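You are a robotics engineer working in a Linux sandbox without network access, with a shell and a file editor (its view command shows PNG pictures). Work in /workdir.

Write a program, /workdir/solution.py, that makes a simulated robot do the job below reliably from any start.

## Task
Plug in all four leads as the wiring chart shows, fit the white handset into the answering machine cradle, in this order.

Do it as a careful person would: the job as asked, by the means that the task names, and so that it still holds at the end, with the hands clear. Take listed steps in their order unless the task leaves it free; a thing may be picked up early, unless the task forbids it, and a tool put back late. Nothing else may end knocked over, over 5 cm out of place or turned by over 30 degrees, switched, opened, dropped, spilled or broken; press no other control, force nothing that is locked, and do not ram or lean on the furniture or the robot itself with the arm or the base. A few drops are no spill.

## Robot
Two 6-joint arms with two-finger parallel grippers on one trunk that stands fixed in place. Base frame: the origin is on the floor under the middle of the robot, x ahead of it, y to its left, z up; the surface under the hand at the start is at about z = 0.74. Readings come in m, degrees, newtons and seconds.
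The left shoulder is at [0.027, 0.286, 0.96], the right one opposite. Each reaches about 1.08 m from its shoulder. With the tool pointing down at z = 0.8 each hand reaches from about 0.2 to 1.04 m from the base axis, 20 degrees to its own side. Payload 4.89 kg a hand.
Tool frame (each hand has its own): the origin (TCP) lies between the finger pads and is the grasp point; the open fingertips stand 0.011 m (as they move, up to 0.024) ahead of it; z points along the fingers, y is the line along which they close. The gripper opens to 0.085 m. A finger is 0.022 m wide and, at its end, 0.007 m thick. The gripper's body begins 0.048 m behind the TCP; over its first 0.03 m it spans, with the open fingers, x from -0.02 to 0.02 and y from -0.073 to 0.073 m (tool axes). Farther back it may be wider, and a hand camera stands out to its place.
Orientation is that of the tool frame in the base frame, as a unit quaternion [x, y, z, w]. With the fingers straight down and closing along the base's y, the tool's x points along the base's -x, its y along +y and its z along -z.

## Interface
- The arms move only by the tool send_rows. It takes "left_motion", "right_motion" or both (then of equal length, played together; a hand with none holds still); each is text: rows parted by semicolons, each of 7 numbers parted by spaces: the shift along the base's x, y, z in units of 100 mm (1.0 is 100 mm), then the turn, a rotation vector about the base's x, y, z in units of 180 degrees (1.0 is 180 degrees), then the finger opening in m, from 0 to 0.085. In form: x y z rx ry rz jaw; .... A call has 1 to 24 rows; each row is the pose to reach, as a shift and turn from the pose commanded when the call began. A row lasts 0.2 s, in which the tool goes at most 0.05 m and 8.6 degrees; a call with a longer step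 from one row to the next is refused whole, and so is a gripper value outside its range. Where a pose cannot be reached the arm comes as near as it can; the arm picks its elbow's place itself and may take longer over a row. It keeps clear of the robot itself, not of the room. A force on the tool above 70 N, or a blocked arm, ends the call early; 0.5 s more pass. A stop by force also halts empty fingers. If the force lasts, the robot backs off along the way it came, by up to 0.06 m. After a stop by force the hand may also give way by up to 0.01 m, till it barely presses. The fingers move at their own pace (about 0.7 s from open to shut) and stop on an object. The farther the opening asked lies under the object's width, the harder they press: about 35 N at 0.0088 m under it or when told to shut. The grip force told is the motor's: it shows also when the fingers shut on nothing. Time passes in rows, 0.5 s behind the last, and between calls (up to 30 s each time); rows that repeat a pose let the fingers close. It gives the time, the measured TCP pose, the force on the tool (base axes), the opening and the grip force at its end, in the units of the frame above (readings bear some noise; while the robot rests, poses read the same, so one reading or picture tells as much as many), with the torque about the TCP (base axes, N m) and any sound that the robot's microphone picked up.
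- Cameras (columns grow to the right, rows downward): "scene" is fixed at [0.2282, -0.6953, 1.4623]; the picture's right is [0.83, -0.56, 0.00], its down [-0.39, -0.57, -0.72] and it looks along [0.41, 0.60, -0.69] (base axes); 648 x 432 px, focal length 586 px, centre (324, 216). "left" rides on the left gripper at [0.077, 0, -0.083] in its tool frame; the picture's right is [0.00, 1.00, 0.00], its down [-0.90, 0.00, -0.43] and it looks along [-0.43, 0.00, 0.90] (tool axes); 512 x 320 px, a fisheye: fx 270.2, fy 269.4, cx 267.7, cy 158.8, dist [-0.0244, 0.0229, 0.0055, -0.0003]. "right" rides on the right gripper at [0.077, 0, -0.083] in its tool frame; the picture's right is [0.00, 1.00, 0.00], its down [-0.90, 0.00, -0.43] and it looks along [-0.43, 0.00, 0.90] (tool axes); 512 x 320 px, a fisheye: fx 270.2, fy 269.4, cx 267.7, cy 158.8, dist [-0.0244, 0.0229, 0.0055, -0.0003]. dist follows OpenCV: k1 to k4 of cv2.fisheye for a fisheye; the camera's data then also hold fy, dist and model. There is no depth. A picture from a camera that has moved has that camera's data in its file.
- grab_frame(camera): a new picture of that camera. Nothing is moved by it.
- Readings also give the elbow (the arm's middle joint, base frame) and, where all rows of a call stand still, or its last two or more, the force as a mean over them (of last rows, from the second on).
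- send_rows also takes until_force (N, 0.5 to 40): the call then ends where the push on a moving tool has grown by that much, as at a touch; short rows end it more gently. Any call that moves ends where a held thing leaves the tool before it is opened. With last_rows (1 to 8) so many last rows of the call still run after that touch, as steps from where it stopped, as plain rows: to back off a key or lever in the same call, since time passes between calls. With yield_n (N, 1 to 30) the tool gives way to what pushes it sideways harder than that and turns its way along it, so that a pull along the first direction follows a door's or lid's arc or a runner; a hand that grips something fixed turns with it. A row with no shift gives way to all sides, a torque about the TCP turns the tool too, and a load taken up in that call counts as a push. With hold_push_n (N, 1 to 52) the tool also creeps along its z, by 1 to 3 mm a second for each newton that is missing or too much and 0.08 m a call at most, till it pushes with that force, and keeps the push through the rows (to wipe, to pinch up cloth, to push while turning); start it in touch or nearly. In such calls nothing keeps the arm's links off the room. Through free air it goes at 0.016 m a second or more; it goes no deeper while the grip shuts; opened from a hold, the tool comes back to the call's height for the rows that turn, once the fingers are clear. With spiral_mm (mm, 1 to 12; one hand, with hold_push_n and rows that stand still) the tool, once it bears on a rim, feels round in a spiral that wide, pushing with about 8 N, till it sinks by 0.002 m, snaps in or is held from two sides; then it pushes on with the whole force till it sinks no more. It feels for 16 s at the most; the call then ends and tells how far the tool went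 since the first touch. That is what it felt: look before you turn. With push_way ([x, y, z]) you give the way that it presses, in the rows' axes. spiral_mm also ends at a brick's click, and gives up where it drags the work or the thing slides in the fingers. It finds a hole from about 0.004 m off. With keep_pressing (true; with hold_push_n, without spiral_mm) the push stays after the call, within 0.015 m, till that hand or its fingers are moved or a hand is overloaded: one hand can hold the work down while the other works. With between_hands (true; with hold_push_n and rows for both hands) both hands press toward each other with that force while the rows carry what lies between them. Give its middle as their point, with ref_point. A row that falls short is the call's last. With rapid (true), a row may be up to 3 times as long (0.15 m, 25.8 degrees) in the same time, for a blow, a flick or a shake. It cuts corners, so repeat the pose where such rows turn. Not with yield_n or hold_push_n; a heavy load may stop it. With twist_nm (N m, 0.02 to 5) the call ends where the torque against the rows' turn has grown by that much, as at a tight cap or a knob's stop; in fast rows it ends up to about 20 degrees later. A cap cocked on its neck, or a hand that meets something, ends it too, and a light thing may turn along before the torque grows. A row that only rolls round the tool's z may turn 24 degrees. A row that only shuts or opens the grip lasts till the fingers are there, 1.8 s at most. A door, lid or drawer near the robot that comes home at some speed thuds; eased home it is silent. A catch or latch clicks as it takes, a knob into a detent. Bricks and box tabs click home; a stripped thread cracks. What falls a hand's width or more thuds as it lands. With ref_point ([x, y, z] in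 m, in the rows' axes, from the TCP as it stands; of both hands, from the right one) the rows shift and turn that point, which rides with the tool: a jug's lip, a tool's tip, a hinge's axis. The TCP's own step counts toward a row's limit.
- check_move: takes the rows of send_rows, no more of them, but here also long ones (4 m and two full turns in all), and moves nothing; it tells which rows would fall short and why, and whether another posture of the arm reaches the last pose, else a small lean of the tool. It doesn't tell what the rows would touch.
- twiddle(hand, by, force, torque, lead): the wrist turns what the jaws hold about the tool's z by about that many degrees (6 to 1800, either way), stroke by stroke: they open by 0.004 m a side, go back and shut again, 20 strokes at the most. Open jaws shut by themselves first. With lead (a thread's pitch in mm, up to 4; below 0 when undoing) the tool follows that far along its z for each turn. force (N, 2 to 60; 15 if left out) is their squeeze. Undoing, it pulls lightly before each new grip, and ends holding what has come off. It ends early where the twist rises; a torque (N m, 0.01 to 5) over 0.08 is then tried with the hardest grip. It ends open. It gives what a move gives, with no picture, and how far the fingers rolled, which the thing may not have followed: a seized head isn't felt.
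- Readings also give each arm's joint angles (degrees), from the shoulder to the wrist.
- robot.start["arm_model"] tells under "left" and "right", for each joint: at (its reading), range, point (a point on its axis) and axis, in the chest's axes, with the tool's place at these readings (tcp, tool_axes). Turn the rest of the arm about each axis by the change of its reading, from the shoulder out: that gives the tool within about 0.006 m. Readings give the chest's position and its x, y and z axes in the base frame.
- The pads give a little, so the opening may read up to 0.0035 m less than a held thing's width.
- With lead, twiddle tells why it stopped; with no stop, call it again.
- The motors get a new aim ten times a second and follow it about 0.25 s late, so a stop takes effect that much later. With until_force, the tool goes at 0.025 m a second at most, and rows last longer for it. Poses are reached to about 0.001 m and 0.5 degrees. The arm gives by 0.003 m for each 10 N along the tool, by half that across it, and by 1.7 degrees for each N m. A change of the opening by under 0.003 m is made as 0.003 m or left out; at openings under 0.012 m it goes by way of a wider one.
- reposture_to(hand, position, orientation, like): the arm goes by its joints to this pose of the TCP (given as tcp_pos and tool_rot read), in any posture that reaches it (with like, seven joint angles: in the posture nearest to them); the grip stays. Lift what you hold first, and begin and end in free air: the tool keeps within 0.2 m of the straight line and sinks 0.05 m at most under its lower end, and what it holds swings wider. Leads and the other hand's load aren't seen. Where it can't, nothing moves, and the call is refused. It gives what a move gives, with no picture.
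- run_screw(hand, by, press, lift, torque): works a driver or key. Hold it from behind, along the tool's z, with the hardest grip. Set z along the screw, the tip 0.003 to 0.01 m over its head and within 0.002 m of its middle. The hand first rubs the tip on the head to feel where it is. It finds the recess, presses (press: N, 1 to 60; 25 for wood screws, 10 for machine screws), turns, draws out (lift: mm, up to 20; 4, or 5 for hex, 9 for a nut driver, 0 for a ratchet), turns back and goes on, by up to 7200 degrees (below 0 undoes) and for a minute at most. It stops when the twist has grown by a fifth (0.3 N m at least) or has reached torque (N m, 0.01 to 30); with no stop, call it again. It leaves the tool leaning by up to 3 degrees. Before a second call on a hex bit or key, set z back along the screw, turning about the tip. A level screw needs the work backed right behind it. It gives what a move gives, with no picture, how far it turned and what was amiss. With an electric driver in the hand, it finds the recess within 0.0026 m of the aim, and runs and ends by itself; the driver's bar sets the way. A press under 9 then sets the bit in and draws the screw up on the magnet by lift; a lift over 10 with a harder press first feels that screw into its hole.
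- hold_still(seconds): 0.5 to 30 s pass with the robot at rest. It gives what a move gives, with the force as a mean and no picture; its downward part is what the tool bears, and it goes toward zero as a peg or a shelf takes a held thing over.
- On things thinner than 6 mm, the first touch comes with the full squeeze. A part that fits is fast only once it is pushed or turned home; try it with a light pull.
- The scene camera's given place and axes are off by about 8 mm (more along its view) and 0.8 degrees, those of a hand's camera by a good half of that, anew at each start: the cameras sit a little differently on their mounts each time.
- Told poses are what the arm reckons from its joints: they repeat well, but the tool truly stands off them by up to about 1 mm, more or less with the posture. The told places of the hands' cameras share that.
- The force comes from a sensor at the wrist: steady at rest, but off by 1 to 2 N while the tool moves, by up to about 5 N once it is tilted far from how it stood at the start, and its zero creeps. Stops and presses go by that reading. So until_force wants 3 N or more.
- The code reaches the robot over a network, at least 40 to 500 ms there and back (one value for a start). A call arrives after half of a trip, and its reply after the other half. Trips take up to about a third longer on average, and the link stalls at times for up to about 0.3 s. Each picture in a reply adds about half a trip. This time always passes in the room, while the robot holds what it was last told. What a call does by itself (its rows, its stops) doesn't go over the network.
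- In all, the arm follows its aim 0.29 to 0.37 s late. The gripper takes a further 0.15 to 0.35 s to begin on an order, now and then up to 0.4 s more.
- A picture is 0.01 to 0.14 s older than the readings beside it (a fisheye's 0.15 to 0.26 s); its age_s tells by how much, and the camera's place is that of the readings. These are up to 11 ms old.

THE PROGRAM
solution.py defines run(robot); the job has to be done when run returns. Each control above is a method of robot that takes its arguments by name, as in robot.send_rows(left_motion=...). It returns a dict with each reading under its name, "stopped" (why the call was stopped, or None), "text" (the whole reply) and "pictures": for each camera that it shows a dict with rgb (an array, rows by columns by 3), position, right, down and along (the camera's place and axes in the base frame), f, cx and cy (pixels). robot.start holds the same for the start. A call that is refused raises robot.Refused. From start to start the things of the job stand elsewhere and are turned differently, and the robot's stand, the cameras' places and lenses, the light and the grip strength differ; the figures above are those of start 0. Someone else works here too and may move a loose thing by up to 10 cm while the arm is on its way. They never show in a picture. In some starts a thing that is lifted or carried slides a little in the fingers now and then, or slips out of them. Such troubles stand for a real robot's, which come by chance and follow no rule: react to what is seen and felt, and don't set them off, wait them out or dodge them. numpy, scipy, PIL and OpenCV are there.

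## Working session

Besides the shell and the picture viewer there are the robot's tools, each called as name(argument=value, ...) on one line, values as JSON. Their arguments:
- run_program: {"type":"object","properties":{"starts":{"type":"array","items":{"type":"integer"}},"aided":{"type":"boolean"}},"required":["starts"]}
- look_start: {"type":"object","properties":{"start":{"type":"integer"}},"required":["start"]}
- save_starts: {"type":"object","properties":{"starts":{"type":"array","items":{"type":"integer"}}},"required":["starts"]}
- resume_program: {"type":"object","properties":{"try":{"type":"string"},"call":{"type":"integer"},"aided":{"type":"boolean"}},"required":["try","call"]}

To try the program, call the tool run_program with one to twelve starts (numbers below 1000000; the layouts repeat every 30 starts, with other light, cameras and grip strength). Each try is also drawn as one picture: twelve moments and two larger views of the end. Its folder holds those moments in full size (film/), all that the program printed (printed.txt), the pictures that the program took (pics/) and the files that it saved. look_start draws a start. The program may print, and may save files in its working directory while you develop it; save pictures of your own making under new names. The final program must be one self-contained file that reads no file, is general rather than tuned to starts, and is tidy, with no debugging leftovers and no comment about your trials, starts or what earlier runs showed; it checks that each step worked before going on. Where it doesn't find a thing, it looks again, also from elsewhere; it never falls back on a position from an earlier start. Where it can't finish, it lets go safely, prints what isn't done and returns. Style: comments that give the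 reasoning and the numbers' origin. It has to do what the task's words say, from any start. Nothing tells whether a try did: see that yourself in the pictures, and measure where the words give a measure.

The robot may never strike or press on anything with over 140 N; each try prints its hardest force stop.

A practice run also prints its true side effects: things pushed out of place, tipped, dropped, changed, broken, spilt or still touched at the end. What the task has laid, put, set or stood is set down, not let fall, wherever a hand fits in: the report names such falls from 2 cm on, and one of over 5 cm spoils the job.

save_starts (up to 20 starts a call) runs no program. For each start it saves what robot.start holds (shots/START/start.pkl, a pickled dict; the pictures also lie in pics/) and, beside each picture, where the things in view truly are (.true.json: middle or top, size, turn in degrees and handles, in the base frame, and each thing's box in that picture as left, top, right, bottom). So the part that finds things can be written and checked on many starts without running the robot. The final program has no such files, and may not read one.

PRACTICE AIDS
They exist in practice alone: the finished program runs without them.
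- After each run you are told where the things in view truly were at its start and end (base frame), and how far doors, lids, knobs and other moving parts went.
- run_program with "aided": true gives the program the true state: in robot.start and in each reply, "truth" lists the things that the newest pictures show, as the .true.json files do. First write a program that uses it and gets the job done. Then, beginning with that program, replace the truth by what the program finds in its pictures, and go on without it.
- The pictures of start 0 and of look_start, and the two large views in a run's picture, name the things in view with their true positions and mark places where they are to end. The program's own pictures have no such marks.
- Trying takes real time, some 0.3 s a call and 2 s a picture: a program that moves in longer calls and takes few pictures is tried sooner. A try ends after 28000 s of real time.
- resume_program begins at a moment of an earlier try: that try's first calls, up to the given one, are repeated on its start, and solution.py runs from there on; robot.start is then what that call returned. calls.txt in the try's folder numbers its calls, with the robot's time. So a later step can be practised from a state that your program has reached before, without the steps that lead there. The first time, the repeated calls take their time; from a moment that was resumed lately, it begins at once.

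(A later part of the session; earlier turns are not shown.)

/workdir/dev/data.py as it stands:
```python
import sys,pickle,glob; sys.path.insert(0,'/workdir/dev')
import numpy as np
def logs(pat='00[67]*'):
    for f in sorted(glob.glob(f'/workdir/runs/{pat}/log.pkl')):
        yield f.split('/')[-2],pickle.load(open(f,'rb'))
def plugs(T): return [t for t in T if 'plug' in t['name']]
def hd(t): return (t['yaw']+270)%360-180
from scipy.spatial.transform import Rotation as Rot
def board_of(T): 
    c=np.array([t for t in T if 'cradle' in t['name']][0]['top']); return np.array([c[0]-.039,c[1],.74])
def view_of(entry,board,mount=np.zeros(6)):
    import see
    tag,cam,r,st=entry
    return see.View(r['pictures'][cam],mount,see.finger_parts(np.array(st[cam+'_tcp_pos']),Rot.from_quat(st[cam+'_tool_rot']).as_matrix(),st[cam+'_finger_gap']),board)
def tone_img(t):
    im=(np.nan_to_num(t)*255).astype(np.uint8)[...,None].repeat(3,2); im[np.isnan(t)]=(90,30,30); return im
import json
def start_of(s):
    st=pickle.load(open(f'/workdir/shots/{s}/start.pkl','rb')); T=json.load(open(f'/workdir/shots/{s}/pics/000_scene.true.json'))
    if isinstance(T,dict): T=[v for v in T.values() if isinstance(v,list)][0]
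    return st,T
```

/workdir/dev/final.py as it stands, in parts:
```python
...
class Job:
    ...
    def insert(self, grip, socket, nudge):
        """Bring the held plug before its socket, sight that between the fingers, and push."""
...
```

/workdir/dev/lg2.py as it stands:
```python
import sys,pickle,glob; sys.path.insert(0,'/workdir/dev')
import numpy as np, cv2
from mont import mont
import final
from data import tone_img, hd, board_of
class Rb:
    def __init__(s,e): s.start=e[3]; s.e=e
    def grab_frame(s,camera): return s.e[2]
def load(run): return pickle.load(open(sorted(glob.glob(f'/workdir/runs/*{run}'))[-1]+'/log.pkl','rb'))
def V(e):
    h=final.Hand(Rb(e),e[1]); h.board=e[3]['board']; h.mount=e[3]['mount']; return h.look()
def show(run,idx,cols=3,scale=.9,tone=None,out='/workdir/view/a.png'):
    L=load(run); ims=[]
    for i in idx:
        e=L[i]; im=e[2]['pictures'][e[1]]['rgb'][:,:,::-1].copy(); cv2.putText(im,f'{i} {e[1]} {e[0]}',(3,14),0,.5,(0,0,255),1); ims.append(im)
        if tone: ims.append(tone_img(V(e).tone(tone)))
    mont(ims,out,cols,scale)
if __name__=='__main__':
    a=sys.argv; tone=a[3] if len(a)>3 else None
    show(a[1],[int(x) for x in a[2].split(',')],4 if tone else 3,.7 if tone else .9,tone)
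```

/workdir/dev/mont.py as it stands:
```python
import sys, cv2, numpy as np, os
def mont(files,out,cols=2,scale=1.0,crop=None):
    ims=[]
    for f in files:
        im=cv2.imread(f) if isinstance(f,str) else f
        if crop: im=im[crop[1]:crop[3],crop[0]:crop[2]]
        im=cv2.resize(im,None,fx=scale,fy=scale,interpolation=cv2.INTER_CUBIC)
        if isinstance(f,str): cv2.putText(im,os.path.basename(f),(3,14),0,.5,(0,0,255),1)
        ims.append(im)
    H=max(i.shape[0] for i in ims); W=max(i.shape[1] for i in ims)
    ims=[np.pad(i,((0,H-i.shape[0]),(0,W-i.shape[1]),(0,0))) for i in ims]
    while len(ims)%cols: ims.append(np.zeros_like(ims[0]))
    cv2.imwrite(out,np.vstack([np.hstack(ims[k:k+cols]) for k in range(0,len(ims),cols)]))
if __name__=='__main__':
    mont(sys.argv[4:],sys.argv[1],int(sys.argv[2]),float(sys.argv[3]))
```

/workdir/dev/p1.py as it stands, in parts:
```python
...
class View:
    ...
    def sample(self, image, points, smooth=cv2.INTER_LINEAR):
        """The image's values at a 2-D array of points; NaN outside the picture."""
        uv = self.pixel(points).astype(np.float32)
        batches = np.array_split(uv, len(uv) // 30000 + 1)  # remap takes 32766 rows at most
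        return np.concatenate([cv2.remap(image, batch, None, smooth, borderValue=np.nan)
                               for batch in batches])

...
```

```bash
cd /workdir && sed -n '/>> connect \[PHONE/,/c246 /p' runs/013_start88/trace.txt | grep -v -E "<< find|look_again$|grasp_plug \[-?0\.[0-9]+ +-?0\.[0-9]+ +0\.(9|82)" | cut -c1-200
```

```text
>> connect [PHONE]
>> loose_plugs [PHONE,2]
    c129 t217.4 l loose_plugs [-0.15    0.0394  0.9995] 0 -0 F [0.1, 1.5, 0.1] gap 0.0851 
    c130 pic42 loose_plugs
      T bla(-0.152,0.181,0.746,-53,90) bla(-0.217,0.175,0.746,-43,90)
<< loose_plugs [green(-0.0930,0.0450,15,s0.97),green(-0.0787,-0.0260,13,s0.96)]
<< next_end [green(-0.0930,0.0450,15,s0.97),PHONE,[]]
>> grasp_plug [green(-0.0930,0.0450,15,s0.97),[0.7957, 0.2501, 0.7879]]
<< look_again green(-0.0932,0.0454,15,s0.97)
<< look_again green(-0.0926,0.0451,15,s0.96)
    c136 t227.4 l grasp_plug [-0.1004  0.0428  0.7686] 15 15 F [1.2, 1.0, 1.8] gap 0.0239 
    c137 t228.6 l grasp_plug [-0.1004  0.0428  0.7667] 15 15 F [1.1, 0.6, 2.0] gap 0.0239 ['stopped in row 2 (left hand): FORCE']
    c138 t229.7 l grasp_plug [-0.1005  0.0428  0.7684] 15 15 F [0.3, 0.4, 1.1] gap 0.0239 
    c139 t231.2 l grasp_plug [-0.1004  0.0427  0.7686] 15 15 F [0.3, 0.3, 1.1] gap 0.0148 
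<< grasp_plug Grip(tw0,h0.0226,True)
    c140 t233.3 l carry_plug [-0.1005  0.0429  0.7999] 15 15 F [1.0, 0.6, 0.5] gap 0.0148 
<< carry_plug True
    c141 t241.7 l carry_plug [-0.0575  0.1945  0.83  ] 0 15 F [1.2, 0.0, 1.0] gap 0.0148 
<< carry_plug True
>> insert [Grip(tw0,h0.0226,True),PHONE,0]
    c142 t242.9 l insert [-0.052   0.1942  0.8116] 0 15 F [-0.1, 0.2, 1.5] gap 0.0148 
    c143 pic45 insert
      T grn(-0.045,0.195,0.789,0,90) grn(-0.064,-0.027,0.746,-35,90) bla(-0.148,0.015,0.747,-59,89) bla(-0.211,-0.134,0.746,-58,90)
    c144 t244.1 l insert [-0.0371  0.1946  0.8115] 0 15 F [0.1, 1.0, 0.5] gap 0.0148 
    c145 t246.0 l press [-0.0242  0.1942  0.8106] 0 15 F [4.5, 0.9, -0.4] gap 0.0148 ['stopped in row 6 (left hand): FORCE']
    c146 t247.7 l press [-0.0198  0.194   0.8106] 0 14 F [-2.2, 0.9, 0.5] gap 0.0148 ['heard: snap', 'stopped in row 6 (left hand): FORCE']
    c147 t249.0 l press [-0.0198  0.1941  0.8106] -0 14 F [-1.2, 0.7, -1.5] gap 0.0148 ['stopped in row 3 (left hand): FORCE']
    c148 t250.7 l push [-0.0192  0.1941  0.8123] -0 15 F [1.0, 1.1, 0.8] gap 0.0277 
    c149 t253.5 l push [-0.0318  0.1943  0.8615] -0 15 F [1.1, 1.9, 0.2] gap 0.0277 
<< insert True
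>> loose_plugs [PHONE,1]
    c150 t256.1 l loose_plugs [-0.1498  0.0401  1.001 ] 0 -0 F [1.0, 0.2, 0.4] gap 0.0851 
    c151 pic46 loose_plugs
      T grn(-0.013,0.194,0.788,0,90) grn(-0.064,-0.027,0.746,-39,90) bla(-0.145,0.022,0.747,-68,88) bla(-0.211,-0.132,0.746,-64,90)
<< loose_plugs [green(-0.0621,-0.0269,-38,s0.98)]
<< next_end [green(-0.0621,-0.0269,-38,s0.98),TEL,[]]
>> grasp_plug [green(-0.0621,-0.0269,-38,s0.98),[0.7957, 0.0671, 0.7879]]
<< look_again green(-0.0627,-0.0269,-39,s0.97)
<< look_again green(-0.0618,-0.0275,-38,s0.96)
    c157 t267.0 l grasp_plug [-0.0684 -0.022   0.7692] -38 15 F [1.3, 0.7, 1.1] gap 0.0236 
    c158 t268.2 l grasp_plug [-0.0684 -0.0217  0.7669] -38 15 F [1.0, 0.5, 1.8] gap 0.0236 ['stopped in row 2 (left hand): FORCE']
    c159 t269.2 l grasp_plug [-0.0687 -0.0219  0.7684] -38 15 F [0.6, 0.5, 0.6] gap 0.0236 
    c160 t270.9 l grasp_plug [-0.0686 -0.0219  0.7686] -38 15 F [1.0, 0.6, 0.8] gap 0.0148 
<< grasp_plug Grip(tw0,h0.0226,True)
    c161 t272.9 l carry_plug [-0.0684 -0.0219  0.7997] -38 15 F [1.1, 1.0, 0.4] gap 0.0148 
<< carry_plug True
    c162 t276.3 l carry_plug [-0.0573  0.0115  0.8301] -0 15 F [0.5, 0.1, 0.8] gap 0.0148 
<< carry_plug True
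>> insert [Grip(tw0,h0.0226,True),TEL,0]
    c163 t277.5 l insert [-0.0519  0.0112  0.8116] -0 15 F [1.0, 0.4, 1.5] gap 0.0148 
    c164 pic49 insert
      T grn(-0.045,0.011,0.789,0,90) bla(-0.135,0.020,0.760,-61,99) bla(-0.211,-0.132,0.746,-67,90)
    c165 t278.8 l insert [-0.0375  0.0111  0.8119] -0 15 F [1.1, 0.5, 0.0] gap 0.0148 
    c166 t280.6 l press [-0.0252  0.011   0.8108] -0 15 F [2.9, -0.3, 0.3] gap 0.0148 ['stopped in row 6 (left hand): FORCE']
    c167 t282.5 l press [-0.0199  0.0108  0.8109] -0 14 F [-1.1, 0.5, 0.1] gap 0.0148 ['heard: snap', 'stopped in row 6 (left hand): FORCE']
    c168 t283.8 l press [-0.0199  0.0108  0.8108] -0 14 F [-0.7, 0.9, 0.0] gap 0.0148 ['stopped in row 3 (left hand): FORCE']
    c169 t285.4 l push [-0.0197  0.0108  0.8123] -0 15 F [0.3, 1.2, 1.1] gap 0.0277 
    c170 t288.3 l push [-0.0316  0.0114  0.8622] -0 15 F [0.5, 1.0, 0.3] gap 0.0277 
<< insert True
<< connect True
>> connect [machine 6 V]
>> loose_plugs [machine 6 V,2]
    c171 t292.7 l retire [-0.4658  0.4249  1.1002] -0 0 F [1.8, -0.2, 0.6] gap 0.0277 
    c172 t296.5 r loose_plugs [-0.1497 -0.1391  0.999 ] -0 0 F [-1.5, -0.3, 0.3] gap 0.0851 
    c173 pic50 loose_plugs
      T grn(-0.013,0.194,0.788,1,90) grn(-0.013,0.011,0.788,0,90) bla(-0.104,0.014,0.760,-52,99) bla(-0.211,-0.131,0.746,-69,90)
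<< loose_plugs [black(-0.0974,0.0209,-48,s0.96),black(-0.2089,-0.1314,-69,s0.97)]
<< next_end [black(-0.2089,-0.1314,-69,s0.97),battery 6 V,[]]
>> grasp_plug [black(-0.2089,-0.1314,-69,s0.97),[0.7957, -0.1799, 0.7879]]
<< look_again black(-0.2084,-0.1311,-69,s0.96)
<< look_again black(-0.2085,-0.1295,-70,s0.89)
    c179 t308.2 r grasp_plug [-0.2106 -0.1235  0.7687] -69 15 F [-0.5, 1.0, 1.1] gap 0.0236 
    c180 t309.4 r grasp_plug [-0.2106 -0.1234  0.7659] -68 15 F [-0.9, 1.1, 0.9] gap 0.0236 ['stopped in row 2 (right hand): FORCE']
    c181 t310.4 r grasp_plug [-0.2108 -0.1234  0.767 ] -68 15 F [-0.9, 0.8, 0.1] gap 0.0236 
    c182 t312.1 r grasp_plug [-0.2108 -0.1234  0.7671] -68 15 F [-0.6, 1.0, 0.1] gap 0.0125 
<< grasp_plug Grip(tw0,h0.0206,True)
    c183 t314.2 r carry_plug [-0.2105 -0.1233  0.8002] -69 15 F [-0.6, 1.2, -0.4] gap 0.0125 
<< carry_plug True
    c184 t323.8 r carry_plug [-0.0578 -0.235   0.8304] -0 15 F [-1.5, 1.5, 0.3] gap 0.0125 
<< carry_plug True
>> insert [Grip(tw0,h0.0206,True),battery 6 V,0]
    c185 t325.2 r insert [-0.0521 -0.2354  0.8085] -0 15 F [-1.9, 1.8, 0.5] gap 0.0125 
    c186 pic53 insert
      T bla(-0.102,0.001,0.761,-43,105) bla(-0.047,-0.236,0.788,-1,90)
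    c187 t326.5 r insert [-0.0379 -0.2348  0.8086] -0 15 F [-1.8, 1.7, -0.1] gap 0.0125 
    c188 t328.3 r press [-0.0258 -0.2344  0.8089] -0 15 F [2.4, 2.4, -0.8] gap 0.0125 ['stopped in row 6 (right hand): FORCE']
    c189 t330.3 r press [-0.0187 -0.2344  0.8082] -0 14 F [-1.1, 1.6, -0.3] gap 0.0125 ['heard: snap', 'stopped in row 7 (right hand): FORCE']
    c190 t331.6 r press [-0.0189 -0.2345  0.808 ] -0 15 F [-1.7, 1.6, -1.2] gap 0.0125 ['stopped in row 3 (right hand): FORCE']
    c191 t333.2 r push [-0.0182 -0.2351  0.808 ] -0 15 F [-1.8, 1.4, -0.2] gap 0.0285 
    c192 t336.1 r push [-0.0304 -0.2349  0.8579] -0 15 F [-1.7, 1.4, 0.2] gap 0.0285 
<< insert True
>> loose_plugs [machine 6 V,1]
    c193 t338.5 r loose_plugs [-0.1496 -0.1402  1.0004] -0 0 F [-0.1, 0.8, -0.5] gap 0.0847 
    c194 pic54 loose_plugs
      T bla(-0.102,0.001,0.760,-44,105) bla(-0.015,-0.235,0.787,0,92)
<< loose_plugs [black(-0.0957,0.0067,-35,s0.96)]
<< next_end [black(-0.0957,0.0067,-35,s0.96),machine 6 V,[]]
>> grasp_plug [black(-0.0957,0.0067,-35,s0.96),[0.7957, 0.0031, 0.7879]]
<< look_again black(-0.0979,0.0001,-45,s0.89)
<< look_again black(-0.0918,-0.0067,-46,s0.85)
    c200 t349.0 r grasp_plug [-0.1031  0.0052  0.7699] -45 15 F [-1.1, 1.7, 1.5] gap 0.0236 
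    c201 t350.2 r grasp_plug [-0.1028  0.0052  0.7682] -45 15 F [-0.3, 1.3, 2.8] gap 0.0236 ['stopped in row 2 (right hand): FORCE']
    c202 t351.2 r grasp_plug [-0.1037  0.0049  0.7695] -45 15 F [-0.9, 1.8, 1.1] gap 0.0236 
    c203 t353.1 r grasp_plug [-0.1034  0.0049  0.7698] -45 15 F [-0.5, 1.6, 1.3] gap 0.0129 
<< grasp_plug Grip(tw0,h0.0233,False)
<< free_spot [-0.094,-0.036,0]
>> lay_plug [Grip(tw0,h0.0233,False),[-0.094,-0.036,0]]
    c204 t356.6 r carry_plug [-0.0932 -0.0349  0.7958] 0 15 F [1.6, 6.0, 1.7] gap 0.0129 
<< carry_plug True
    c205 t358.8 r lay_plug [-0.092  -0.0348  0.7787] 0 16 F [1.6, 4.0, 0.6] gap 0.0129 ['stopped in row 8 (right hand): FORCE']
    c206 t359.8 r lay_plug [-0.0929 -0.0356  0.7801] -0 15 F [1.3, 4.6, 0.8] gap 0.0129 
    c207 t362.1 r lay_plug [-0.0919 -0.0352  0.7803] 0 15 F [-1.2, 1.3, -0.9] gap 0.0285 
<< lay_plug True
>> loose_plugs [machine 6 V,1]
    c208 t364.9 r loose_plugs [-0.1523 -0.14    0.9989] 0 0 F [-0.7, 1.0, -0.2] gap 0.0851 
    c209 pic57 loose_plugs
      T grn(-0.014,0.011,0.787,2,92) bla(-0.077,-0.007,0.748,8,82) bla(-0.015,-0.235,0.788,-1,91)
<< loose_plugs [black(-0.0754,-0.0064,2,s0.92)]
<< next_end [black(-0.0754,-0.0064,2,s0.92),machine 6 V,[]]
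>> grasp_plug [black(-0.0754,-0.0064,2,s0.92),[0.7957, 0.0031, 0.7879]]
<< look_again black(-0.0736,-0.0056,9,s0.94)
<< look_again black(-0.0739,-0.0059,7,s0.89)
    c215 t375.8 r grasp_plug [-0.0811 -0.0065  0.7685] 9 15 F [-2.3, 1.6, 0.0] gap 0.0236 
    c216 t377.1 r grasp_plug [-0.0809 -0.0069  0.7661] 9 15 F [-1.5, 1.1, 0.8] gap 0.0236 ['stopped in row 2 (right hand): FORCE']
    c217 t378.1 r grasp_plug [-0.0811 -0.0067  0.767 ] 9 15 F [-2.2, 1.4, 0.2] gap 0.0236 
    c218 t380.1 r grasp_plug [-0.0811 -0.007   0.7675] 9 15 F [-0.8, 2.1, 1.1] gap 0.0129 
<< grasp_plug Grip(tw0,h0.0210,True)
    c219 t382.2 r carry_plug [-0.0812 -0.0077  0.8002] 9 15 F [-1.7, 0.8, -1.4] gap 0.0129 
<< carry_plug True
    c220 t385.1 r carry_plug [-0.0721 -0.0196  0.8247] 6 15 F [1.6, 6.6, -6.0] gap 0.0129 ['stopped in row 4 (right hand): FORCE']
<< carry_plug False
<< free_spot [-0.074,-0.042,0]
>> lay_plug [Grip(tw0,h0.0210,True),[-0.074,-0.042,0]]
    c221 t386.9 r carry_plug [-0.0728 -0.0251  0.8211] 4 15 F [3.3, 9.7, -5.7] gap 0.0129 ['stopped in row 3 (right hand): FORCE']
<< carry_plug False
    c222 t389.5 r lay_plug [-0.0728 -0.0265  0.796 ] 4 15 F [0.0, 4.0, 0.0] gap 0.0125 ['stopped in row 9 (right hand): FORCE']
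    c223 t390.5 r lay_plug [-0.0728 -0.027   0.7969] 4 15 F [0.2, 4.7, -0.3] gap 0.0125 
    c224 t392.1 r lay_plug [-0.0733 -0.0277  0.7963] 4 15 F [-0.8, 1.1, 0.3] gap 0.0285 
<< lay_plug True
>> loose_plugs [machine 6 V,1]
    c225 t394.7 r loose_plugs [-0.15   -0.1405  1.    ] -0 0 F [-0.7, 0.3, 0.6] gap 0.0851 
    c226 pic60 loose_plugs
      T grn(-0.014,0.011,0.788,2,89) bla(-0.067,-0.018,0.771,-3,96)
<< loose_plugs [black(-0.0526,-0.0079,1,s0.95)]
<< next_end [black(-0.0526,-0.0079,1,s0.95),machine 6 V,[]]
>> grasp_plug [black(-0.0526,-0.0079,1,s0.95),[0.7957, 0.0031, 0.7879]]
<< look_again black(-0.0581,-0.0199,-1,s0.70)
<< look_again black(-0.0489,-0.0190,-5,s0.70)
    c232 t405.2 r grasp_plug [-0.0659 -0.0184  0.7693] -2 15 F [-1.6, 0.9, 0.2] gap 0.0243 
    c233 t406.5 r grasp_plug [-0.066 -0.018  0.766] -2 15 F [-1.3, 1.0, 1.3] gap 0.0243 ['stopped in row 2 (right hand): FORCE']
    c234 t407.5 r grasp_plug [-0.0659 -0.0181  0.7669] -2 15 F [-1.5, 1.7, 0.8] gap 0.0243 
    c235 t409.1 r grasp_plug [-0.0659 -0.018   0.7669] -2 15 F [-1.7, 1.2, 0.8] gap 0.0125 
<< grasp_plug Grip(tw0,h0.0204,False)
<< free_spot [-0.068,-0.044,0]
>> lay_plug [Grip(tw0,h0.0204,False),[-0.068,-0.044,0]]
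    c236 t411.6 r carry_plug [-0.0655 -0.0215  0.7932] -1 15 F [0.5, 5.4, -4.0] gap 0.0125 ['stopped in row 4 (right hand): FORCE']
<< carry_plug False
    c237 t414.3 r lay_plug [-0.0662 -0.0219  0.7665] -1 15 F [-2.7, 1.0, 0.5] gap 0.0122 ['stopped in row 8 (right hand): FORCE']
    c238 t415.3 r lay_plug [-0.0663 -0.0221  0.7676] -1 15 F [-2.4, 1.1, 0.0] gap 0.0122 
    c239 t417.1 r lay_plug [-0.0665 -0.0224  0.7677] -0 15 F [-3.3, -0.9, -0.1] gap 0.0277 
<< lay_plug True
>> loose_plugs [machine 6 V,1]
    c240 t419.6 r loose_plugs [-0.0657 -0.0267  0.8184] -2 12 F [2.5, 3.5, -12.6] gap 0.0619 ['stops so far: 1, the hardest at 91 N', 'stopped in row 5 (right hand): the force on the tool passed its l
    c241 pic63 loose_plugs
      T grn(-0.015,0.011,0.789,2,87) bla(-0.060,-0.006,0.831,14,89)
    c242 t422.4 r loose_plugs [-0.0655 -0.0335  0.8228] -3 9 F [4.9, 2.3, -21.1] gap 0.0749 ['stops so far: 2, the hardest at 105 N', 'stopped in row 4 (right hand): the force on the tool passed its l
    c243 pic64 loose_plugs
      T bla(-0.059,-0.003,0.833,15,89)
    c244 t425.3 r loose_plugs [-0.0651 -0.0383  0.827 ] -3 6 F [4.7, 3.5, -19.9] gap 0.0806 ['stops so far: 3, the hardest at 107 N', 'stopped in row 4 (right hand): the force on the tool passed its l
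    c245 pic65 loose_plugs
      T grn(-0.015,0.011,0.789,3,87) bla(-0.058,-0.005,0.836,13,90)
    c246 t428.1 r retire [-0.066  -0.0408  0.8304] -3 4 F [4.4, 5.2, -21.2] gap 0.0787 ['stops so far: 4, the hardest at 107 N', 'stopped in row 3 (right hand): the force on the tool passed its limit 
>> connect [PHONE]
<< connect True
>> connect [machine 6 V]
>> loose_plugs [machine 6 V,1]
    c319 t569.0 l retire [-0.4657  0.4246  1.0999] 0 0 F [2.1, 0.1, 0.3] gap 0.0851 ['stops so far: 4, the hardest at 107 N']
    c320 t572.8 r loose_plugs [-0.1501 -0.1403  1.0001] -0 -0 F [-1.7, 0.7, -0.2] gap 0.0851 ['stops so far: 4, the hardest at 107 N']
    c321 pic94 loose_plugs
    c322 t575.7 r loose_plugs [-0.1496 -0.3403  1.0005] -0 -0 F [-0.3, 1.3, -0.1] gap 0.0851 ['stops so far: 4, the hardest at 107 N']
    c323 pic95 loose_plugs
    c324 t578.6 r loose_plugs [-0.2205 -0.1398  1.0004] -0 -0 F [-0.8, 0.4, 0.4] gap 0.0851 ['stops so far: 4, the hardest at 107 N']
    c325 pic96 loose_plugs
    c326 t582.4 r retire [-0.4655 -0.5342  1.0998] 0 0 F [-0.6, 1.5, 0.2] gap 0.0851 ['stops so far: 4, the hardest at 107 N']
    c327 t586.0 l loose_plugs [-0.1501  0.0599  0.9999] 0 -0 F [0.9, 0.1, -0.1] gap 0.0851 ['stops so far: 4, the hardest at 107 N']
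    c328 pic97 loose_plugs
    c329 t588.7 l loose_plugs [-0.0608 -0.0599  0.9999] 0 -0 F [0.9, 0.6, -0.2] gap 0.0851 ['stops so far: 4, the hardest at 107 N']
    c330 pic98 loose_plugs
<< loose_plugs [black(-0.0515,0.0182,22,s0.89)]
<< next_end [black(-0.0515,0.0182,22,s0.89),machine 6 V,[]]
>> grasp_plug [black(-0.0515,0.0182,22,s0.89),[0.7957, 0.0031, 0.7879]]
<< look_again black(-0.0546,0.0071,18,s0.83)
      T bla(-0.070,0.004,0.802,18,112)
<< look_again black(-0.0168,0.0203,19,s0.76)
<< grasp_plug None
>> loose_plugs [machine 6 V,1]
    c335 t598.9 l retire [-0.4655  0.4243  1.1001] -0 0 F [1.1, -1.2, 0.5] gap 0.0247 ['stops so far: 4, the hardest at 107 N']
    c336 t602.7 r loose_plugs [-0.1503 -0.1402  0.9997] -0 -0 F [-1.4, -0.2, -0.1] gap 0.0851 ['stops so far: 4, the hardest at 107 N']
    c337 pic101 loose_plugs
      T grn(-0.015,0.011,0.788,3,90)
    c338 t605.6 r loose_plugs [-0.1499 -0.3404  0.9998] -0 -0 F [-0.7, 1.6, -0.7] gap 0.0851 ['stops so far: 4, the hardest at 107 N']
    c339 pic102 loose_plugs
    c340 t608.6 r loose_plugs [-0.2198 -0.1398  1.0001] -0 -0 F [-0.4, 0.0, -0.6] gap 0.0851 ['stops so far: 4, the hardest at 107 N']
    c341 pic103 loose_plugs
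    c342 t612.3 r retire [-0.4655 -0.5346  1.0997] 0 0 F [-0.1, 0.3, -0.4] gap 0.0851 ['stops so far: 4, the hardest at 107 N']
    c343 t616.5 l loose_plugs [-0.1499  0.0598  0.9998] -0 -0 F [0.2, -0.3, 0.6] gap 0.0847 ['stops so far: 4, the hardest at 107 N']
    c344 pic104 loose_plugs
    c345 t619.2 l loose_plugs [-0.0604 -0.0601  1.    ] -0 -0 F [0.7, -0.4, 0.6] gap 0.0847 ['stops so far: 4, the hardest at 107 N']
    c346 pic105 loose_plugs
< truncated lines 210-378 >
...8,s0.86)
<< look_again black(-0.0174,0.0203,19,s0.79)
<< grasp_plug None
>> loose_plugs [machine 6 V,1]
    c483 t882.0 l retire [-0.4653  0.4246  1.0997] -0 0 F [1.1, 0.0, 0.4] gap 0.0243 ['stops so far: 4, the hardest at 107 N']
    c484 t885.9 r loose_plugs [-0.1501 -0.1399  1.    ] -0 -0 F [-0.8, 0.1, -0.1] gap 0.0851 ['stops so far: 4, the hardest at 107 N']
    c485 pic166 loose_plugs
    c486 t888.8 r loose_plugs [-0.1499 -0.3403  1.    ] -0 -0 F [-0.9, 0.5, -0.7] gap 0.0851 ['stops so far: 4, the hardest at 107 N']
    c487 pic167 loose_plugs
    c488 t891.7 r loose_plugs [-0.2197 -0.1396  1.    ] 0 -0 F [-0.9, -0.5, 0.1] gap 0.0851 ['stops so far: 4, the hardest at 107 N']
    c489 pic168 loose_plugs
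    c490 t895.5 r retire [-0.466  -0.5345  1.0993] 0 0 F [-0.8, 0.5, -0.3] gap 0.0851 ['stops so far: 4, the hardest at 107 N']
    c491 t899.9 l loose_plugs [-0.1501  0.0596  1.0002] -0 -0 F [0.4, 1.1, -0.1] gap 0.0851 ['stops so far: 4, the hardest at 107 N']
    c492 pic169 loose_plugs
    c493 t902.6 l loose_plugs [-0.0603 -0.0596  0.9998] -0 -0 F [1.7, 1.0, -0.2] gap 0.0851 ['stops so far: 4, the hardest at 107 N']
    c494 pic170 loose_plugs
<< loose_plugs [black(-0.0533,0.0161,21,s0.90)]
<< next_end [black(-0.0533,0.0161,21,s0.90),machine 6 V,[]]
>> grasp_plug [black(-0.0533,0.0161,21,s0.90),[0.7957, 0.0031, 0.7879]]
<< look_again black(-0.0550,0.0061,17,s0.86)
<< look_again black(-0.0164,0.0202,19,s0.78)
<< grasp_plug None
>> loose_plugs [machine 6 V,1]
    c499 t912.9 l retire [-0.466   0.4244  1.0999] 0 0 F [1.8, 0.5, 0.6] gap 0.0243 ['stops so far: 4, the hardest at 107 N']
    c500 t916.7 r loose_plugs [-0.1501 -0.1401  0.9999] -0 -0 F [-1.1, 0.1, -0.6] gap 0.0851 ['stops so far: 4, the hardest at 107 N']
    c501 pic173 loose_plugs
    c502 t919.7 r loose_plugs [-0.1496 -0.3402  1.0002] -0 -0 F [-1.0, 1.1, 0.4] gap 0.0851 ['stops so far: 4, the hardest at 107 N']
    c503 pic174 loose_plugs
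    c504 t922.5 r loose_plugs [-0.2201 -0.1406  0.9996] -0 -0 F [-0.8, 0.2, -0.5] gap 0.0851 ['stops so far: 4, the hardest at 107 N']
    c505 pic175 loose_plugs
    c506 t926.2 r retire [-0.4654 -0.5346  1.1   ] -0 -0 F [-0.3, 0.4, -0.2] gap 0.0851 ['stops so far: 4, the hardest at 107 N']
    c507 t930.6 l loose_plugs [-0.1498  0.0601  0.9995] -0 -0 F [1.0, 0.4, 0.0] gap 0.0851 ['stops so far: 4, the hardest at 107 N']
    c508 pic176 loose_plugs
    c509 t933.4 l loose_plugs [-0.0602 -0.0602  0.9996] -0 -0 F [1.0, 1.0, 0.2] gap 0.0851 ['stops so far: 4, the hardest at 107 N']
    c510 pic177 loose_plugs
<< loose_plugs [black(-0.0533,0.0161,21,s0.91)]
<< next_end [black(-0.0533,0.0161,21,s0.91),machine 6 V,[]]
>> grasp_plug [black(-0.0533,0.0161,21,s0.91),[0.7957, 0.0031, 0.7879]]
<< look_again black(-0.0544,0.0068,17,s0.86)
<< look_again black(-0.0177,0.0194,19,s0.78)
<< grasp_plug None
>> loose_plugs [machine 6 V,1]
    c515 t943.8 l retire [-0.4655  0.424   1.0996] -0 0 F [2.4, -0.3, 0.7] gap 0.0243 ['stops so far: 4, the hardest at 107 N']
    c516 t947.6 r loose_plugs [-0.1498 -0.14    1.0002] -0 -0 F [-0.5, 0.2, -0.2] gap 0.0851 ['stops so far: 4, the hardest at 107 N']
    c517 pic180 loose_plugs
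    c518 t950.6 r loose_plugs [-0.15   -0.3404  1.0001] -0 -0 F [-0.6, 0.6, -0.1] gap 0.0851 ['stops so far: 4, the hardest at 107 N']
    c519 pic181 loose_plugs
    c520 t953.5 r loose_plugs [-0.2201 -0.1404  1.0001] 0 -0 F [-0.3, -0.1, 0.1] gap 0.0851 ['stops so far: 4, the hardest at 107 N']
    c521 pic182 loose_plugs
    c522 t957.3 r retire [-0.4652 -0.5345  1.0997] 0 0 F [-0.3, 0.6, -0.3] gap 0.0851 ['stops so far: 4, the hardest at 107 N']
    c523 t961.9 l loose_plugs [-0.1496  0.0597  0.9997] -0 -0 F [1.3, 0.5, -0.1] gap 0.0847 ['stops so far: 4, the hardest at 107 N']
    c524 pic183 loose_plugs
    c525 t964.6 l loose_plugs [-0.0604 -0.0599  0.9997] -0 -0 F [1.4, 0.3, 0.7] gap 0.0847 ['stops so far: 4, the hardest at 107 N']
    c526 pic184 loose_plugs
<< loose_plugs [black(-0.0658,0.0117,-168,s0.74)]
<< next_end [black(-0.0658,0.0117,-168,s0.74),machine 6 V,[]]
>> grasp_plug [black(-0.0658,0.0117,-168,s0.74),[0.7957, 0.0031, 0.7879]]
<< look_again black(-0.0499,0.0050,17,s0.86)
<< look_again black(-0.0160,0.0204,19,s0.62)
<< grasp_plug None
>> loose_plugs [machine 6 V,1]
    c531 t974.9 l retire [-0.4657  0.4244  1.0994] 0 0 F [1.6, 0.3, 0.1] gap 0.0236 ['stops so far: 4, the hardest at 107 N']
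    c532 t978.7 r loose_plugs [-0.1498 -0.1401  1.0003] -0 0 F [-1.2, -0.2, -0.3] gap 0.0851 ['stops so far: 4, the hardest at 107 N']
    c533 pic187 loose_plugs
    c534 t981.7 r loose_plugs [-0.1499 -0.3405  1.    ] 0 0 F [-1.4, 1.2, 0.4] gap 0.0851 ['stops so far: 4, the hardest at 107 N']
    c535 pic188 loose_plugs
    c536 t984.6 r loose_plugs [-0.2198 -0.1403  1.0001] -0 0 F [-1.5, -0.4, -0.6] gap 0.0851 ['stops so far: 4, the hardest at 107 N']
    c537 pic189 loose_plugs
    c538 t988.4 r retire [-0.4661 -0.5347  1.0998] 0 0 F [-0.9, 0.6, -0.4] gap 0.0851 ['stops so far: 4, the hardest at 107 N']
    c539 t992.8 l loose_plugs [-0.1502  0.0598  1.    ] -0 -0 F [1.0, 0.2, -0.3] gap 0.0851 ['stops so far: 4, the hardest at 107 N']
    c540 pic190 loose_plugs
    c541 t995.5 l loose_plugs [-0.0599 -0.0594  1.0003] 0 0 F [1.4, 0.3, -0.3] gap 0.0851 ['stops so far: 4, the hardest at 107 N']
    c542 pic191 loose_plugs
<< loose_plugs [black(-0.0534,0.0156,21,s0.91)]
<< next_end [black(-0.0534,0.0156,21,s0.91),machine 6 V,[]]
>> grasp_plug [black(-0.0534,0.0156,21,s0.91),[0.7957, 0.0031, 0.7879]]
<< look_again black(-0.0545,0.0061,17,s0.87)
<< look_again black(-0.0175,0.0193,19,s0.72)
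<< grasp_plug None
>> loose_plugs [machine 6 V,1]
    c547 t1006.3 l retire [-0.4657  0.4241  1.1001] -0 -0 F [0.5, 0.5, -0.2] gap 0.0247 ['stops so far: 4, the hardest at 107 N']
    c548 t1010.1 r loose_plugs [-0.1502 -0.1401  1.    ] 0 -0 F [-1.2, 0.4, -0.4] gap 0.0851 ['stops so far: 4, the hardest at 107 N']
    c549 pic194 loose_plugs
    c550 t1013.0 r loose_plugs [-0.1498 -0.3405  0.9998] 0 -0 F [-1.0, 1.4, 0.0] gap 0.0851 ['stops so far: 4, the hardest at 107 N']
    c551 pic195 loose_plugs
    c552 t1016.0 r loose_plugs [-0.2197 -0.1401  1.0001] 0 -0 F [-1.0, 0.1, -0.8] gap 0.0851 ['stops so far: 4, the hardest at 107 N']
    c553 pic196 loose_plugs
    c554 t1019.7 r retire [-0.4655 -0.5346  1.0998] 0 0 F [-0.9, 0.6, -0.3] gap 0.0851 ['stops so far: 4, the hardest at 107 N']
    c555 t1024.1 l loose_plugs [-0.15    0.0599  0.9997] -0 -0 F [1.1, 0.2, 0.2] gap 0.0851 ['stops so far: 4, the hardest at 107 N']
    c556 pic197 loose_plugs
    c557 t1026.8 l loose_plugs [-0.0603 -0.0601  0.9998] -0 0 F [0.7, 1.0, 0.6] gap 0.0851 ['stops so far: 4, the hardest at 107 N']
    c558 pic198 loose_plugs
<< loose_plugs [black(-0.0655,0.0117,-167,s0.74)]
<< next_end [black(-0.0655,0.0117,-167,s0.74),machine 6 V,[]]
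>> grasp_plug [black(-0.0655,0.0117,-167,s0.74),[0.7957, 0.0031, 0.7879]]
<< look_again black(-0.0494,0.0050,17,s0.86)
<< look_again black(-0.0182,0.0203,19,s0.67)
<< grasp_plug None
>> loose_plugs [machine 6 V,1]
    c563 t1036.9 l retire [-0.4658  0.4244  1.0996] -0 0 F [2.0, 0.7, 0.9] gap 0.0243 ['stops so far: 4, the hardest at 107 N']
    c564 t1040.7 r loose_plugs [-0.1502 -0.1398  1.    ] 0 -0 F [-1.2, 0.2, 0.0] gap 0.0851 ['stops so far: 4, the hardest at 107 N']
    c565 pic201 loose_plugs
    c566 t1043.8 r loose_plugs [-0.1501 -0.3403  1.0004] 0 -0 F [-0.7, 1.0, -0.5] gap 0.0851 ['stops so far: 4, the hardest at 107 N']
    c567 pic202 loose_plugs
    c568 t1046.7 r loose_plugs [-0.2202 -0.1397  0.9999] -0 -0 F [0.0, 0.4, 0.1] gap 0.0851 ['stops so far: 4, the hardest at 107 N']
    c569 pic203 loose_plugs
    c570 t1050.5 r retire [-0.4659 -0.5353  1.0996] 0 0 F [-1.2, 1.2, -0.7] gap 0.0851 ['stops so far: 4, the hardest at 107 N']
    c571 t1054.9 l loose_plugs [-0.15    0.0601  1.0001] 0 0 F [0.8, 1.4, 0.1] gap 0.0847 ['stops so far: 4, the hardest at 107 N']
    c572 pic204 loose_plugs
    c573 t1057.6 l loose_plugs [-0.06   -0.0599  1.0001] -0 -0 F [1.2, 0.4, 0.3] gap 0.0851 ['stops so far: 4, the hardest at 107 N']
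    c574 pic205 loose_plugs
<< loose_plugs [black(-0.0534,0.0163,22,s0.90)]
<< next_end [black(-0.0534,0.0163,22,s0.90),machine 6 V,[]]
>> grasp_plug [black(-0.0534,0.0163,22,s0.90),[0.7957, 0.0031, 0.7879]]
<< look_again black(-0.0554,0.0059,17,s0.85)
<< look_again black(-0.0172,0.0198,19,s0.74)
<< grasp_plug None
>> loose_plugs [machine 6 V,1]
    c579 t1067.5 l retire [-0.4657  0.4249  1.0997] -0 0 F [1.7, 1.2, 0.9] gap 0.0239 ['stops so far: 4, the hardest at 107 N']
    c580 t1071.3 r loose_plugs [-0.1504 -0.1399  1.0002] 0 -0 F [-1.0, 0.7, -1.1] gap 0.0851 ['stops so far: 4, the hardest at 107 N']
    c581 pic208 loose_plugs
    c582 t1074.3 r loose_plugs [-0.1502 -0.3404  0.9998] 0 -0 F [-0.5, 1.0, 0.2] gap 0.0851 ['stops so far: 4, the hardest at 107 N']
    c583 pic209 loose_plugs
    c584 t1077.2 r loose_plugs [-0.2197 -0.14    1.0005] -0 0 F [-1.4, -0.1, -0.2] gap 0.0851 ['stops so far: 4, the hardest at 107 N']
    c585 pic210 loose_plugs
    c586 t1080.9 r retire [-0.4659 -0.5347  1.1   ] 0 0 F [-0.9, 0.8, -0.3] gap 0.0851 ['stops so far: 4, the hardest at 107 N']
    c587 t1085.3 l loose_plugs [-0.1501  0.0601  0.9997] -0 0 F [1.3, 0.3, 0.5] gap 0.0851 ['stops so far: 4, the hardest at 107 N']
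    c588 pic211 loose_plugs
    c589 t1088.0 l loose_plugs [-0.061  -0.0598  0.9995] -0 0 F [1.2, 0.3, -0.4] gap 0.0851 ['stops so far: 4, the hardest at 107 N']
    c590 pic212 loose_plugs
<< loose_plugs [black(-0.0650,0.0117,-167,s0.75)]
<< next_end [black(-0.0650,0.0117,-167,s0.75),machine 6 V,[]]
>> grasp_plug [black(-0.0650,0.0117,-167,s0.75),[0.7957, 0.0031, 0.7879]]
<< look_again black(-0.0507,0.0047,16,s0.87)
<< look_again black(-0.0179,0.0193,17,s0.66)
<< grasp_plug None
>> loose_plugs [machine 6 V,1]
    c595 t1098.3 l retire [-0.4657  0.4244  1.0997] 0 0 F [1.3, -0.4, 0.2] gap 0.0239 ['stops so far: 4, the hardest at 107 N']
    c596 t1102.1 r loose_plugs [-0.1497 -0.1401  0.9996] -0 0 F [-1.3, 0.9, 0.1] gap 0.0851 ['stops so far: 4, the hardest at 107 N']
    c597 pic215 loose_plugs
    c598 t1105.0 r loose_plugs [-0.15   -0.3402  1.    ] 0 0 F [-0.4, 0.9, -0.3] gap 0.0851 ['stops so far: 4, the hardest at 107 N']
    c599 pic216 loose_plugs
    c600 t1107.9 r loose_plugs [-0.2199 -0.14    1.    ] -0 0 F [-0.5, 0.2, -0.1] gap 0.0851 ['stops so far: 4, the hardest at 107 N']
    c601 pic217 loose_plugs
    c602 t1111.6 r retire [-0.4658 -0.5353  1.0996] 0 0 F [-1.3, -0.1, 0.0] gap 0.0851 ['stops so far: 4, the hardest at 107 N']
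    c603 t1116.0 l loose_plugs [-0.1501  0.0604  1.    ] 0 0 F [0.8, 0.5, 0.1] gap 0.0851 ['stops so far: 4, the hardest at 107 N']
    c604 pic218 loose_plugs
    c605 t1118.7 l loose_plugs [-0.0603 -0.0599  1.0006] -0 -0 F [0.8, 0.6, 0.0] gap 0.0851 ['stops so far: 4, the hardest at 107 N']
    c606 pic219 loose_plugs
<< loose_plugs [black(-0.0666,0.0111,-167,s0.74)]
<< next_end [black(-0.0666,0.0111,-167,s0.74),machine 6 V,[]]
>> grasp_plug [black(-0.0666,0.0111,-167,s0.74),[0.7957, 0.0031, 0.7879]]
<< look_again black(-0.0497,0.0048,16,s0.85)
<< look_again black(-0.0179,0.0203,19,s0.65)
<< grasp_plug None
<< connect False
>> empty_sockets [{'TEL', 'PHONE', 'battery 6 V', 'LINE', 'DSL'}]
    c611 t1127.5 l empty_sockets [-0.12    0.2603  0.9501] 0 15 F [1.5, 0.9, 0.9] gap 0.0851 ['stops so far: 4, the hardest at 107 N']
    c612 pic222 empty_sockets
    c613 t1131.4 l empty_sockets [-0.1201 -0.1101  0.9502] 0 15 F [1.9, 1.2, 1.2] gap 0.0851 ['stops so far: 4, the hardest at 107 N']
    c614 pic223 empty_sockets
<< empty_sockets set()
>> ready_handset []
>> find_handset []
    c615 t1135.8 l retire [-0.4656  0.4242  1.0992] -0 0 F [1.0, -0.2, 0.5] gap 0.0851 ['stops so far: 4, the hardest at 107 N']
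    c616 t1139.2 r spot_handset [-0.0658 -0.4593  1.    ] 0 -0 F [-1.3, 0.3, -0.4] gap 0.0851 ['stops so far: 4, the hardest at 107 N']
    c617 pic224 spot_handset
<< spot_handset stand(-0.1214,-0.4592,-0,s1.00)
    c618 t1141.5 r spot_handset [-0.066  -0.4595  1.0002] 0 -0 F [-1.0, 0.4, -0.1] gap 0.0851 ['stops so far: 4, the hardest at 107 N']
    c619 pic225 spot_handset
<< spot_handset stand(-0.1215,-0.4591,-0,s0.99)
    c620 t1144.3 r ready_handset [-0.1465 -0.459   0.9301] -0 25 F [-2.1, 1.7, 0.0] gap 0.0851 ['stops so far: 4, the hardest at 107 N']
    c621 pic226 ready_handset
<< shows_display False
<< shows_display True
<< ready_handset stand(-0.1215,-0.4591,-0,s0.99)
>> cradle [stand(-0.1215,-0.4591,-0,s0.99)]
>> grasp_handset [stand(-0.1215,-0.4591,-0,s0.99),[0.6693,-0.404,0.872,-0.4131,25,0],0.048]
    c622 t1146.8 r grasp_handset [-0.0664 -0.4597  0.9402] -0 0 F [-1.5, 0.8, -0.4] gap 0.0851 ['stops so far: 4, the hardest at 107 N']
    c623 pic227 grasp_handset
    c624 t1148.7 r grasp_handset [-0.1265 -0.4591  0.9303] -1 25 F [-1.8, 1.1, -0.1] gap 0.0745 ['stops so far: 4, the hardest at 107 N']
    c625 t1151.8 r grasp_handset [-0.1268 -0.4597  0.8719] -1 25 F [-2.5, 1.2, 0.0] gap 0.0745 ['stops so far: 4, the hardest at 107 N']
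    c626 t1154.3 r grasp_handset [-0.1268 -0.4597  0.872 ] -1 25 F [-1.9, 1.7, 0.6] gap 0.0479 ['stops so far: 4, the hardest at 107 N']
<< grasp_handset True
    c627 pic228 cradle
    c628 t1159.7 r cradle [-0.0601  0.0001  0.9997] -0 25 F [-2.6, 0.9, -1.6] gap 0.0479 ['stops so far: 4, the hardest at 107 N']
    c629 pic229 locate
      T whi(-0.055,-0.001,0.942,0,1)
<< follow_front [[0.7412, 0.0548, 0.9424],pitch0.6,0.9924392]
    c630 t1162.6 r steer [0.0351 0.0002 0.9986] -0 25 F [-2.9, 2.4, -1.8] gap 0.0479 ['stops so far: 4, the hardest at 107 N']
    c631 pic230 locate
      T whi(0.040,-0.001,0.941,0,0)
<< follow_front [[0.8363, 0.055, 0.9417],pitch0.4,0.9939751]
    c632 t1166.8 r cradle [0.0358 0.0003 0.9561] -0 25 F [-2.3, 2.0, -1.3] gap 0.0479 ['stops so far: 4, the hardest at 107 N', 'stopped in row 13 (right hand): FORCE']
    c633 t1168.5 r cradle [0.0354 0.0001 0.9559] -0 25 F [-3.2, 1.9, 0.7] gap 0.0479 ['stops so far: 4, the hardest at 107 N', 'stopped in row 5 (right hand): FORCE']
    c634 pic231 locate
      T whi(0.040,-0.001,0.898,0,0)
<< follow_front [[0.8358, 0.0548, 0.8992],pitch1.3,0.9552138]
    c635 t1171.2 r cradle [0.0353 0.0002 0.9559] -0 25 F [-3.3, 2.1, 0.1] gap 0.0851 ['stops so far: 4, the hardest at 107 N']
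    c636 pic232 locate
<< follow_front [[0.8356, 0.0548, 0.8993],pitch1.0,0.9515545]
    c637 t1173.5 r cradle [-0.0048  0.0003  1.0254] -0 25 F [-2.9, 1.4, 0.0] gap 0.0851 ['stops so far: 4, the hardest at 107 N']
<< cradle True
    c638 t1174.7 l retire [-0.4655  0.4244  1.0995] -0 -0 F [1.6, 0.4, 0.1] gap 0.0851 ['stops so far: 4, the hardest at 107 N']
    c639 t1179.1 r retire [-0.4658 -0.535   1.099 ] 0 0 F [-1.0, 0.6, 0.1] gap 0.0851 ['stops so far: 4, the hardest at 107 N']
boards [0.7963 0.0543 0.7411] [0.7957 0.0551 0.7399] [0.797 0.056 0.824] [ 0.0011 -0.0036  0.0011 -0.0037  0.008  -0.0026] [ 0.0004  0.0084  0.0086 -0.0059 -0.0059 -0.0013]
```

```bash
cd /workdir && python - <<'EOF'
import sys; sys.path.insert(0,'/workdir/dev')
from lg2 import *; from final import *
def top(v,x=(-.31,.02),y=(-.3,.45),s=.00125):
    xs=np.arange(x[1],x[0],-s); ys=np.arange(y[1],y[0],-s)
    g=np.stack(np.meshgrid(xs,ys,.003,indexing='ij'),-1)[:,:,0]+v.board
    return np.nan_to_num(np.dstack([v.sample(v.rgb[...,k].astype(np.float32),g) for k in (2,1,0)])).astype(np.uint8)
L=load('013_start88'); ims=[]
for i in [j for j,e in enumerate(L) if e[0]=='loose_plugs' and 30<j<62]:
    im=top(V(L[i])); cv2.putText(im,str(i),(3,14),0,.5,(0,0,255),1); ims.append(im)
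mont(ims,'/workdir/view/a.png',2,1)
EOF
```

```text
(no output)
```

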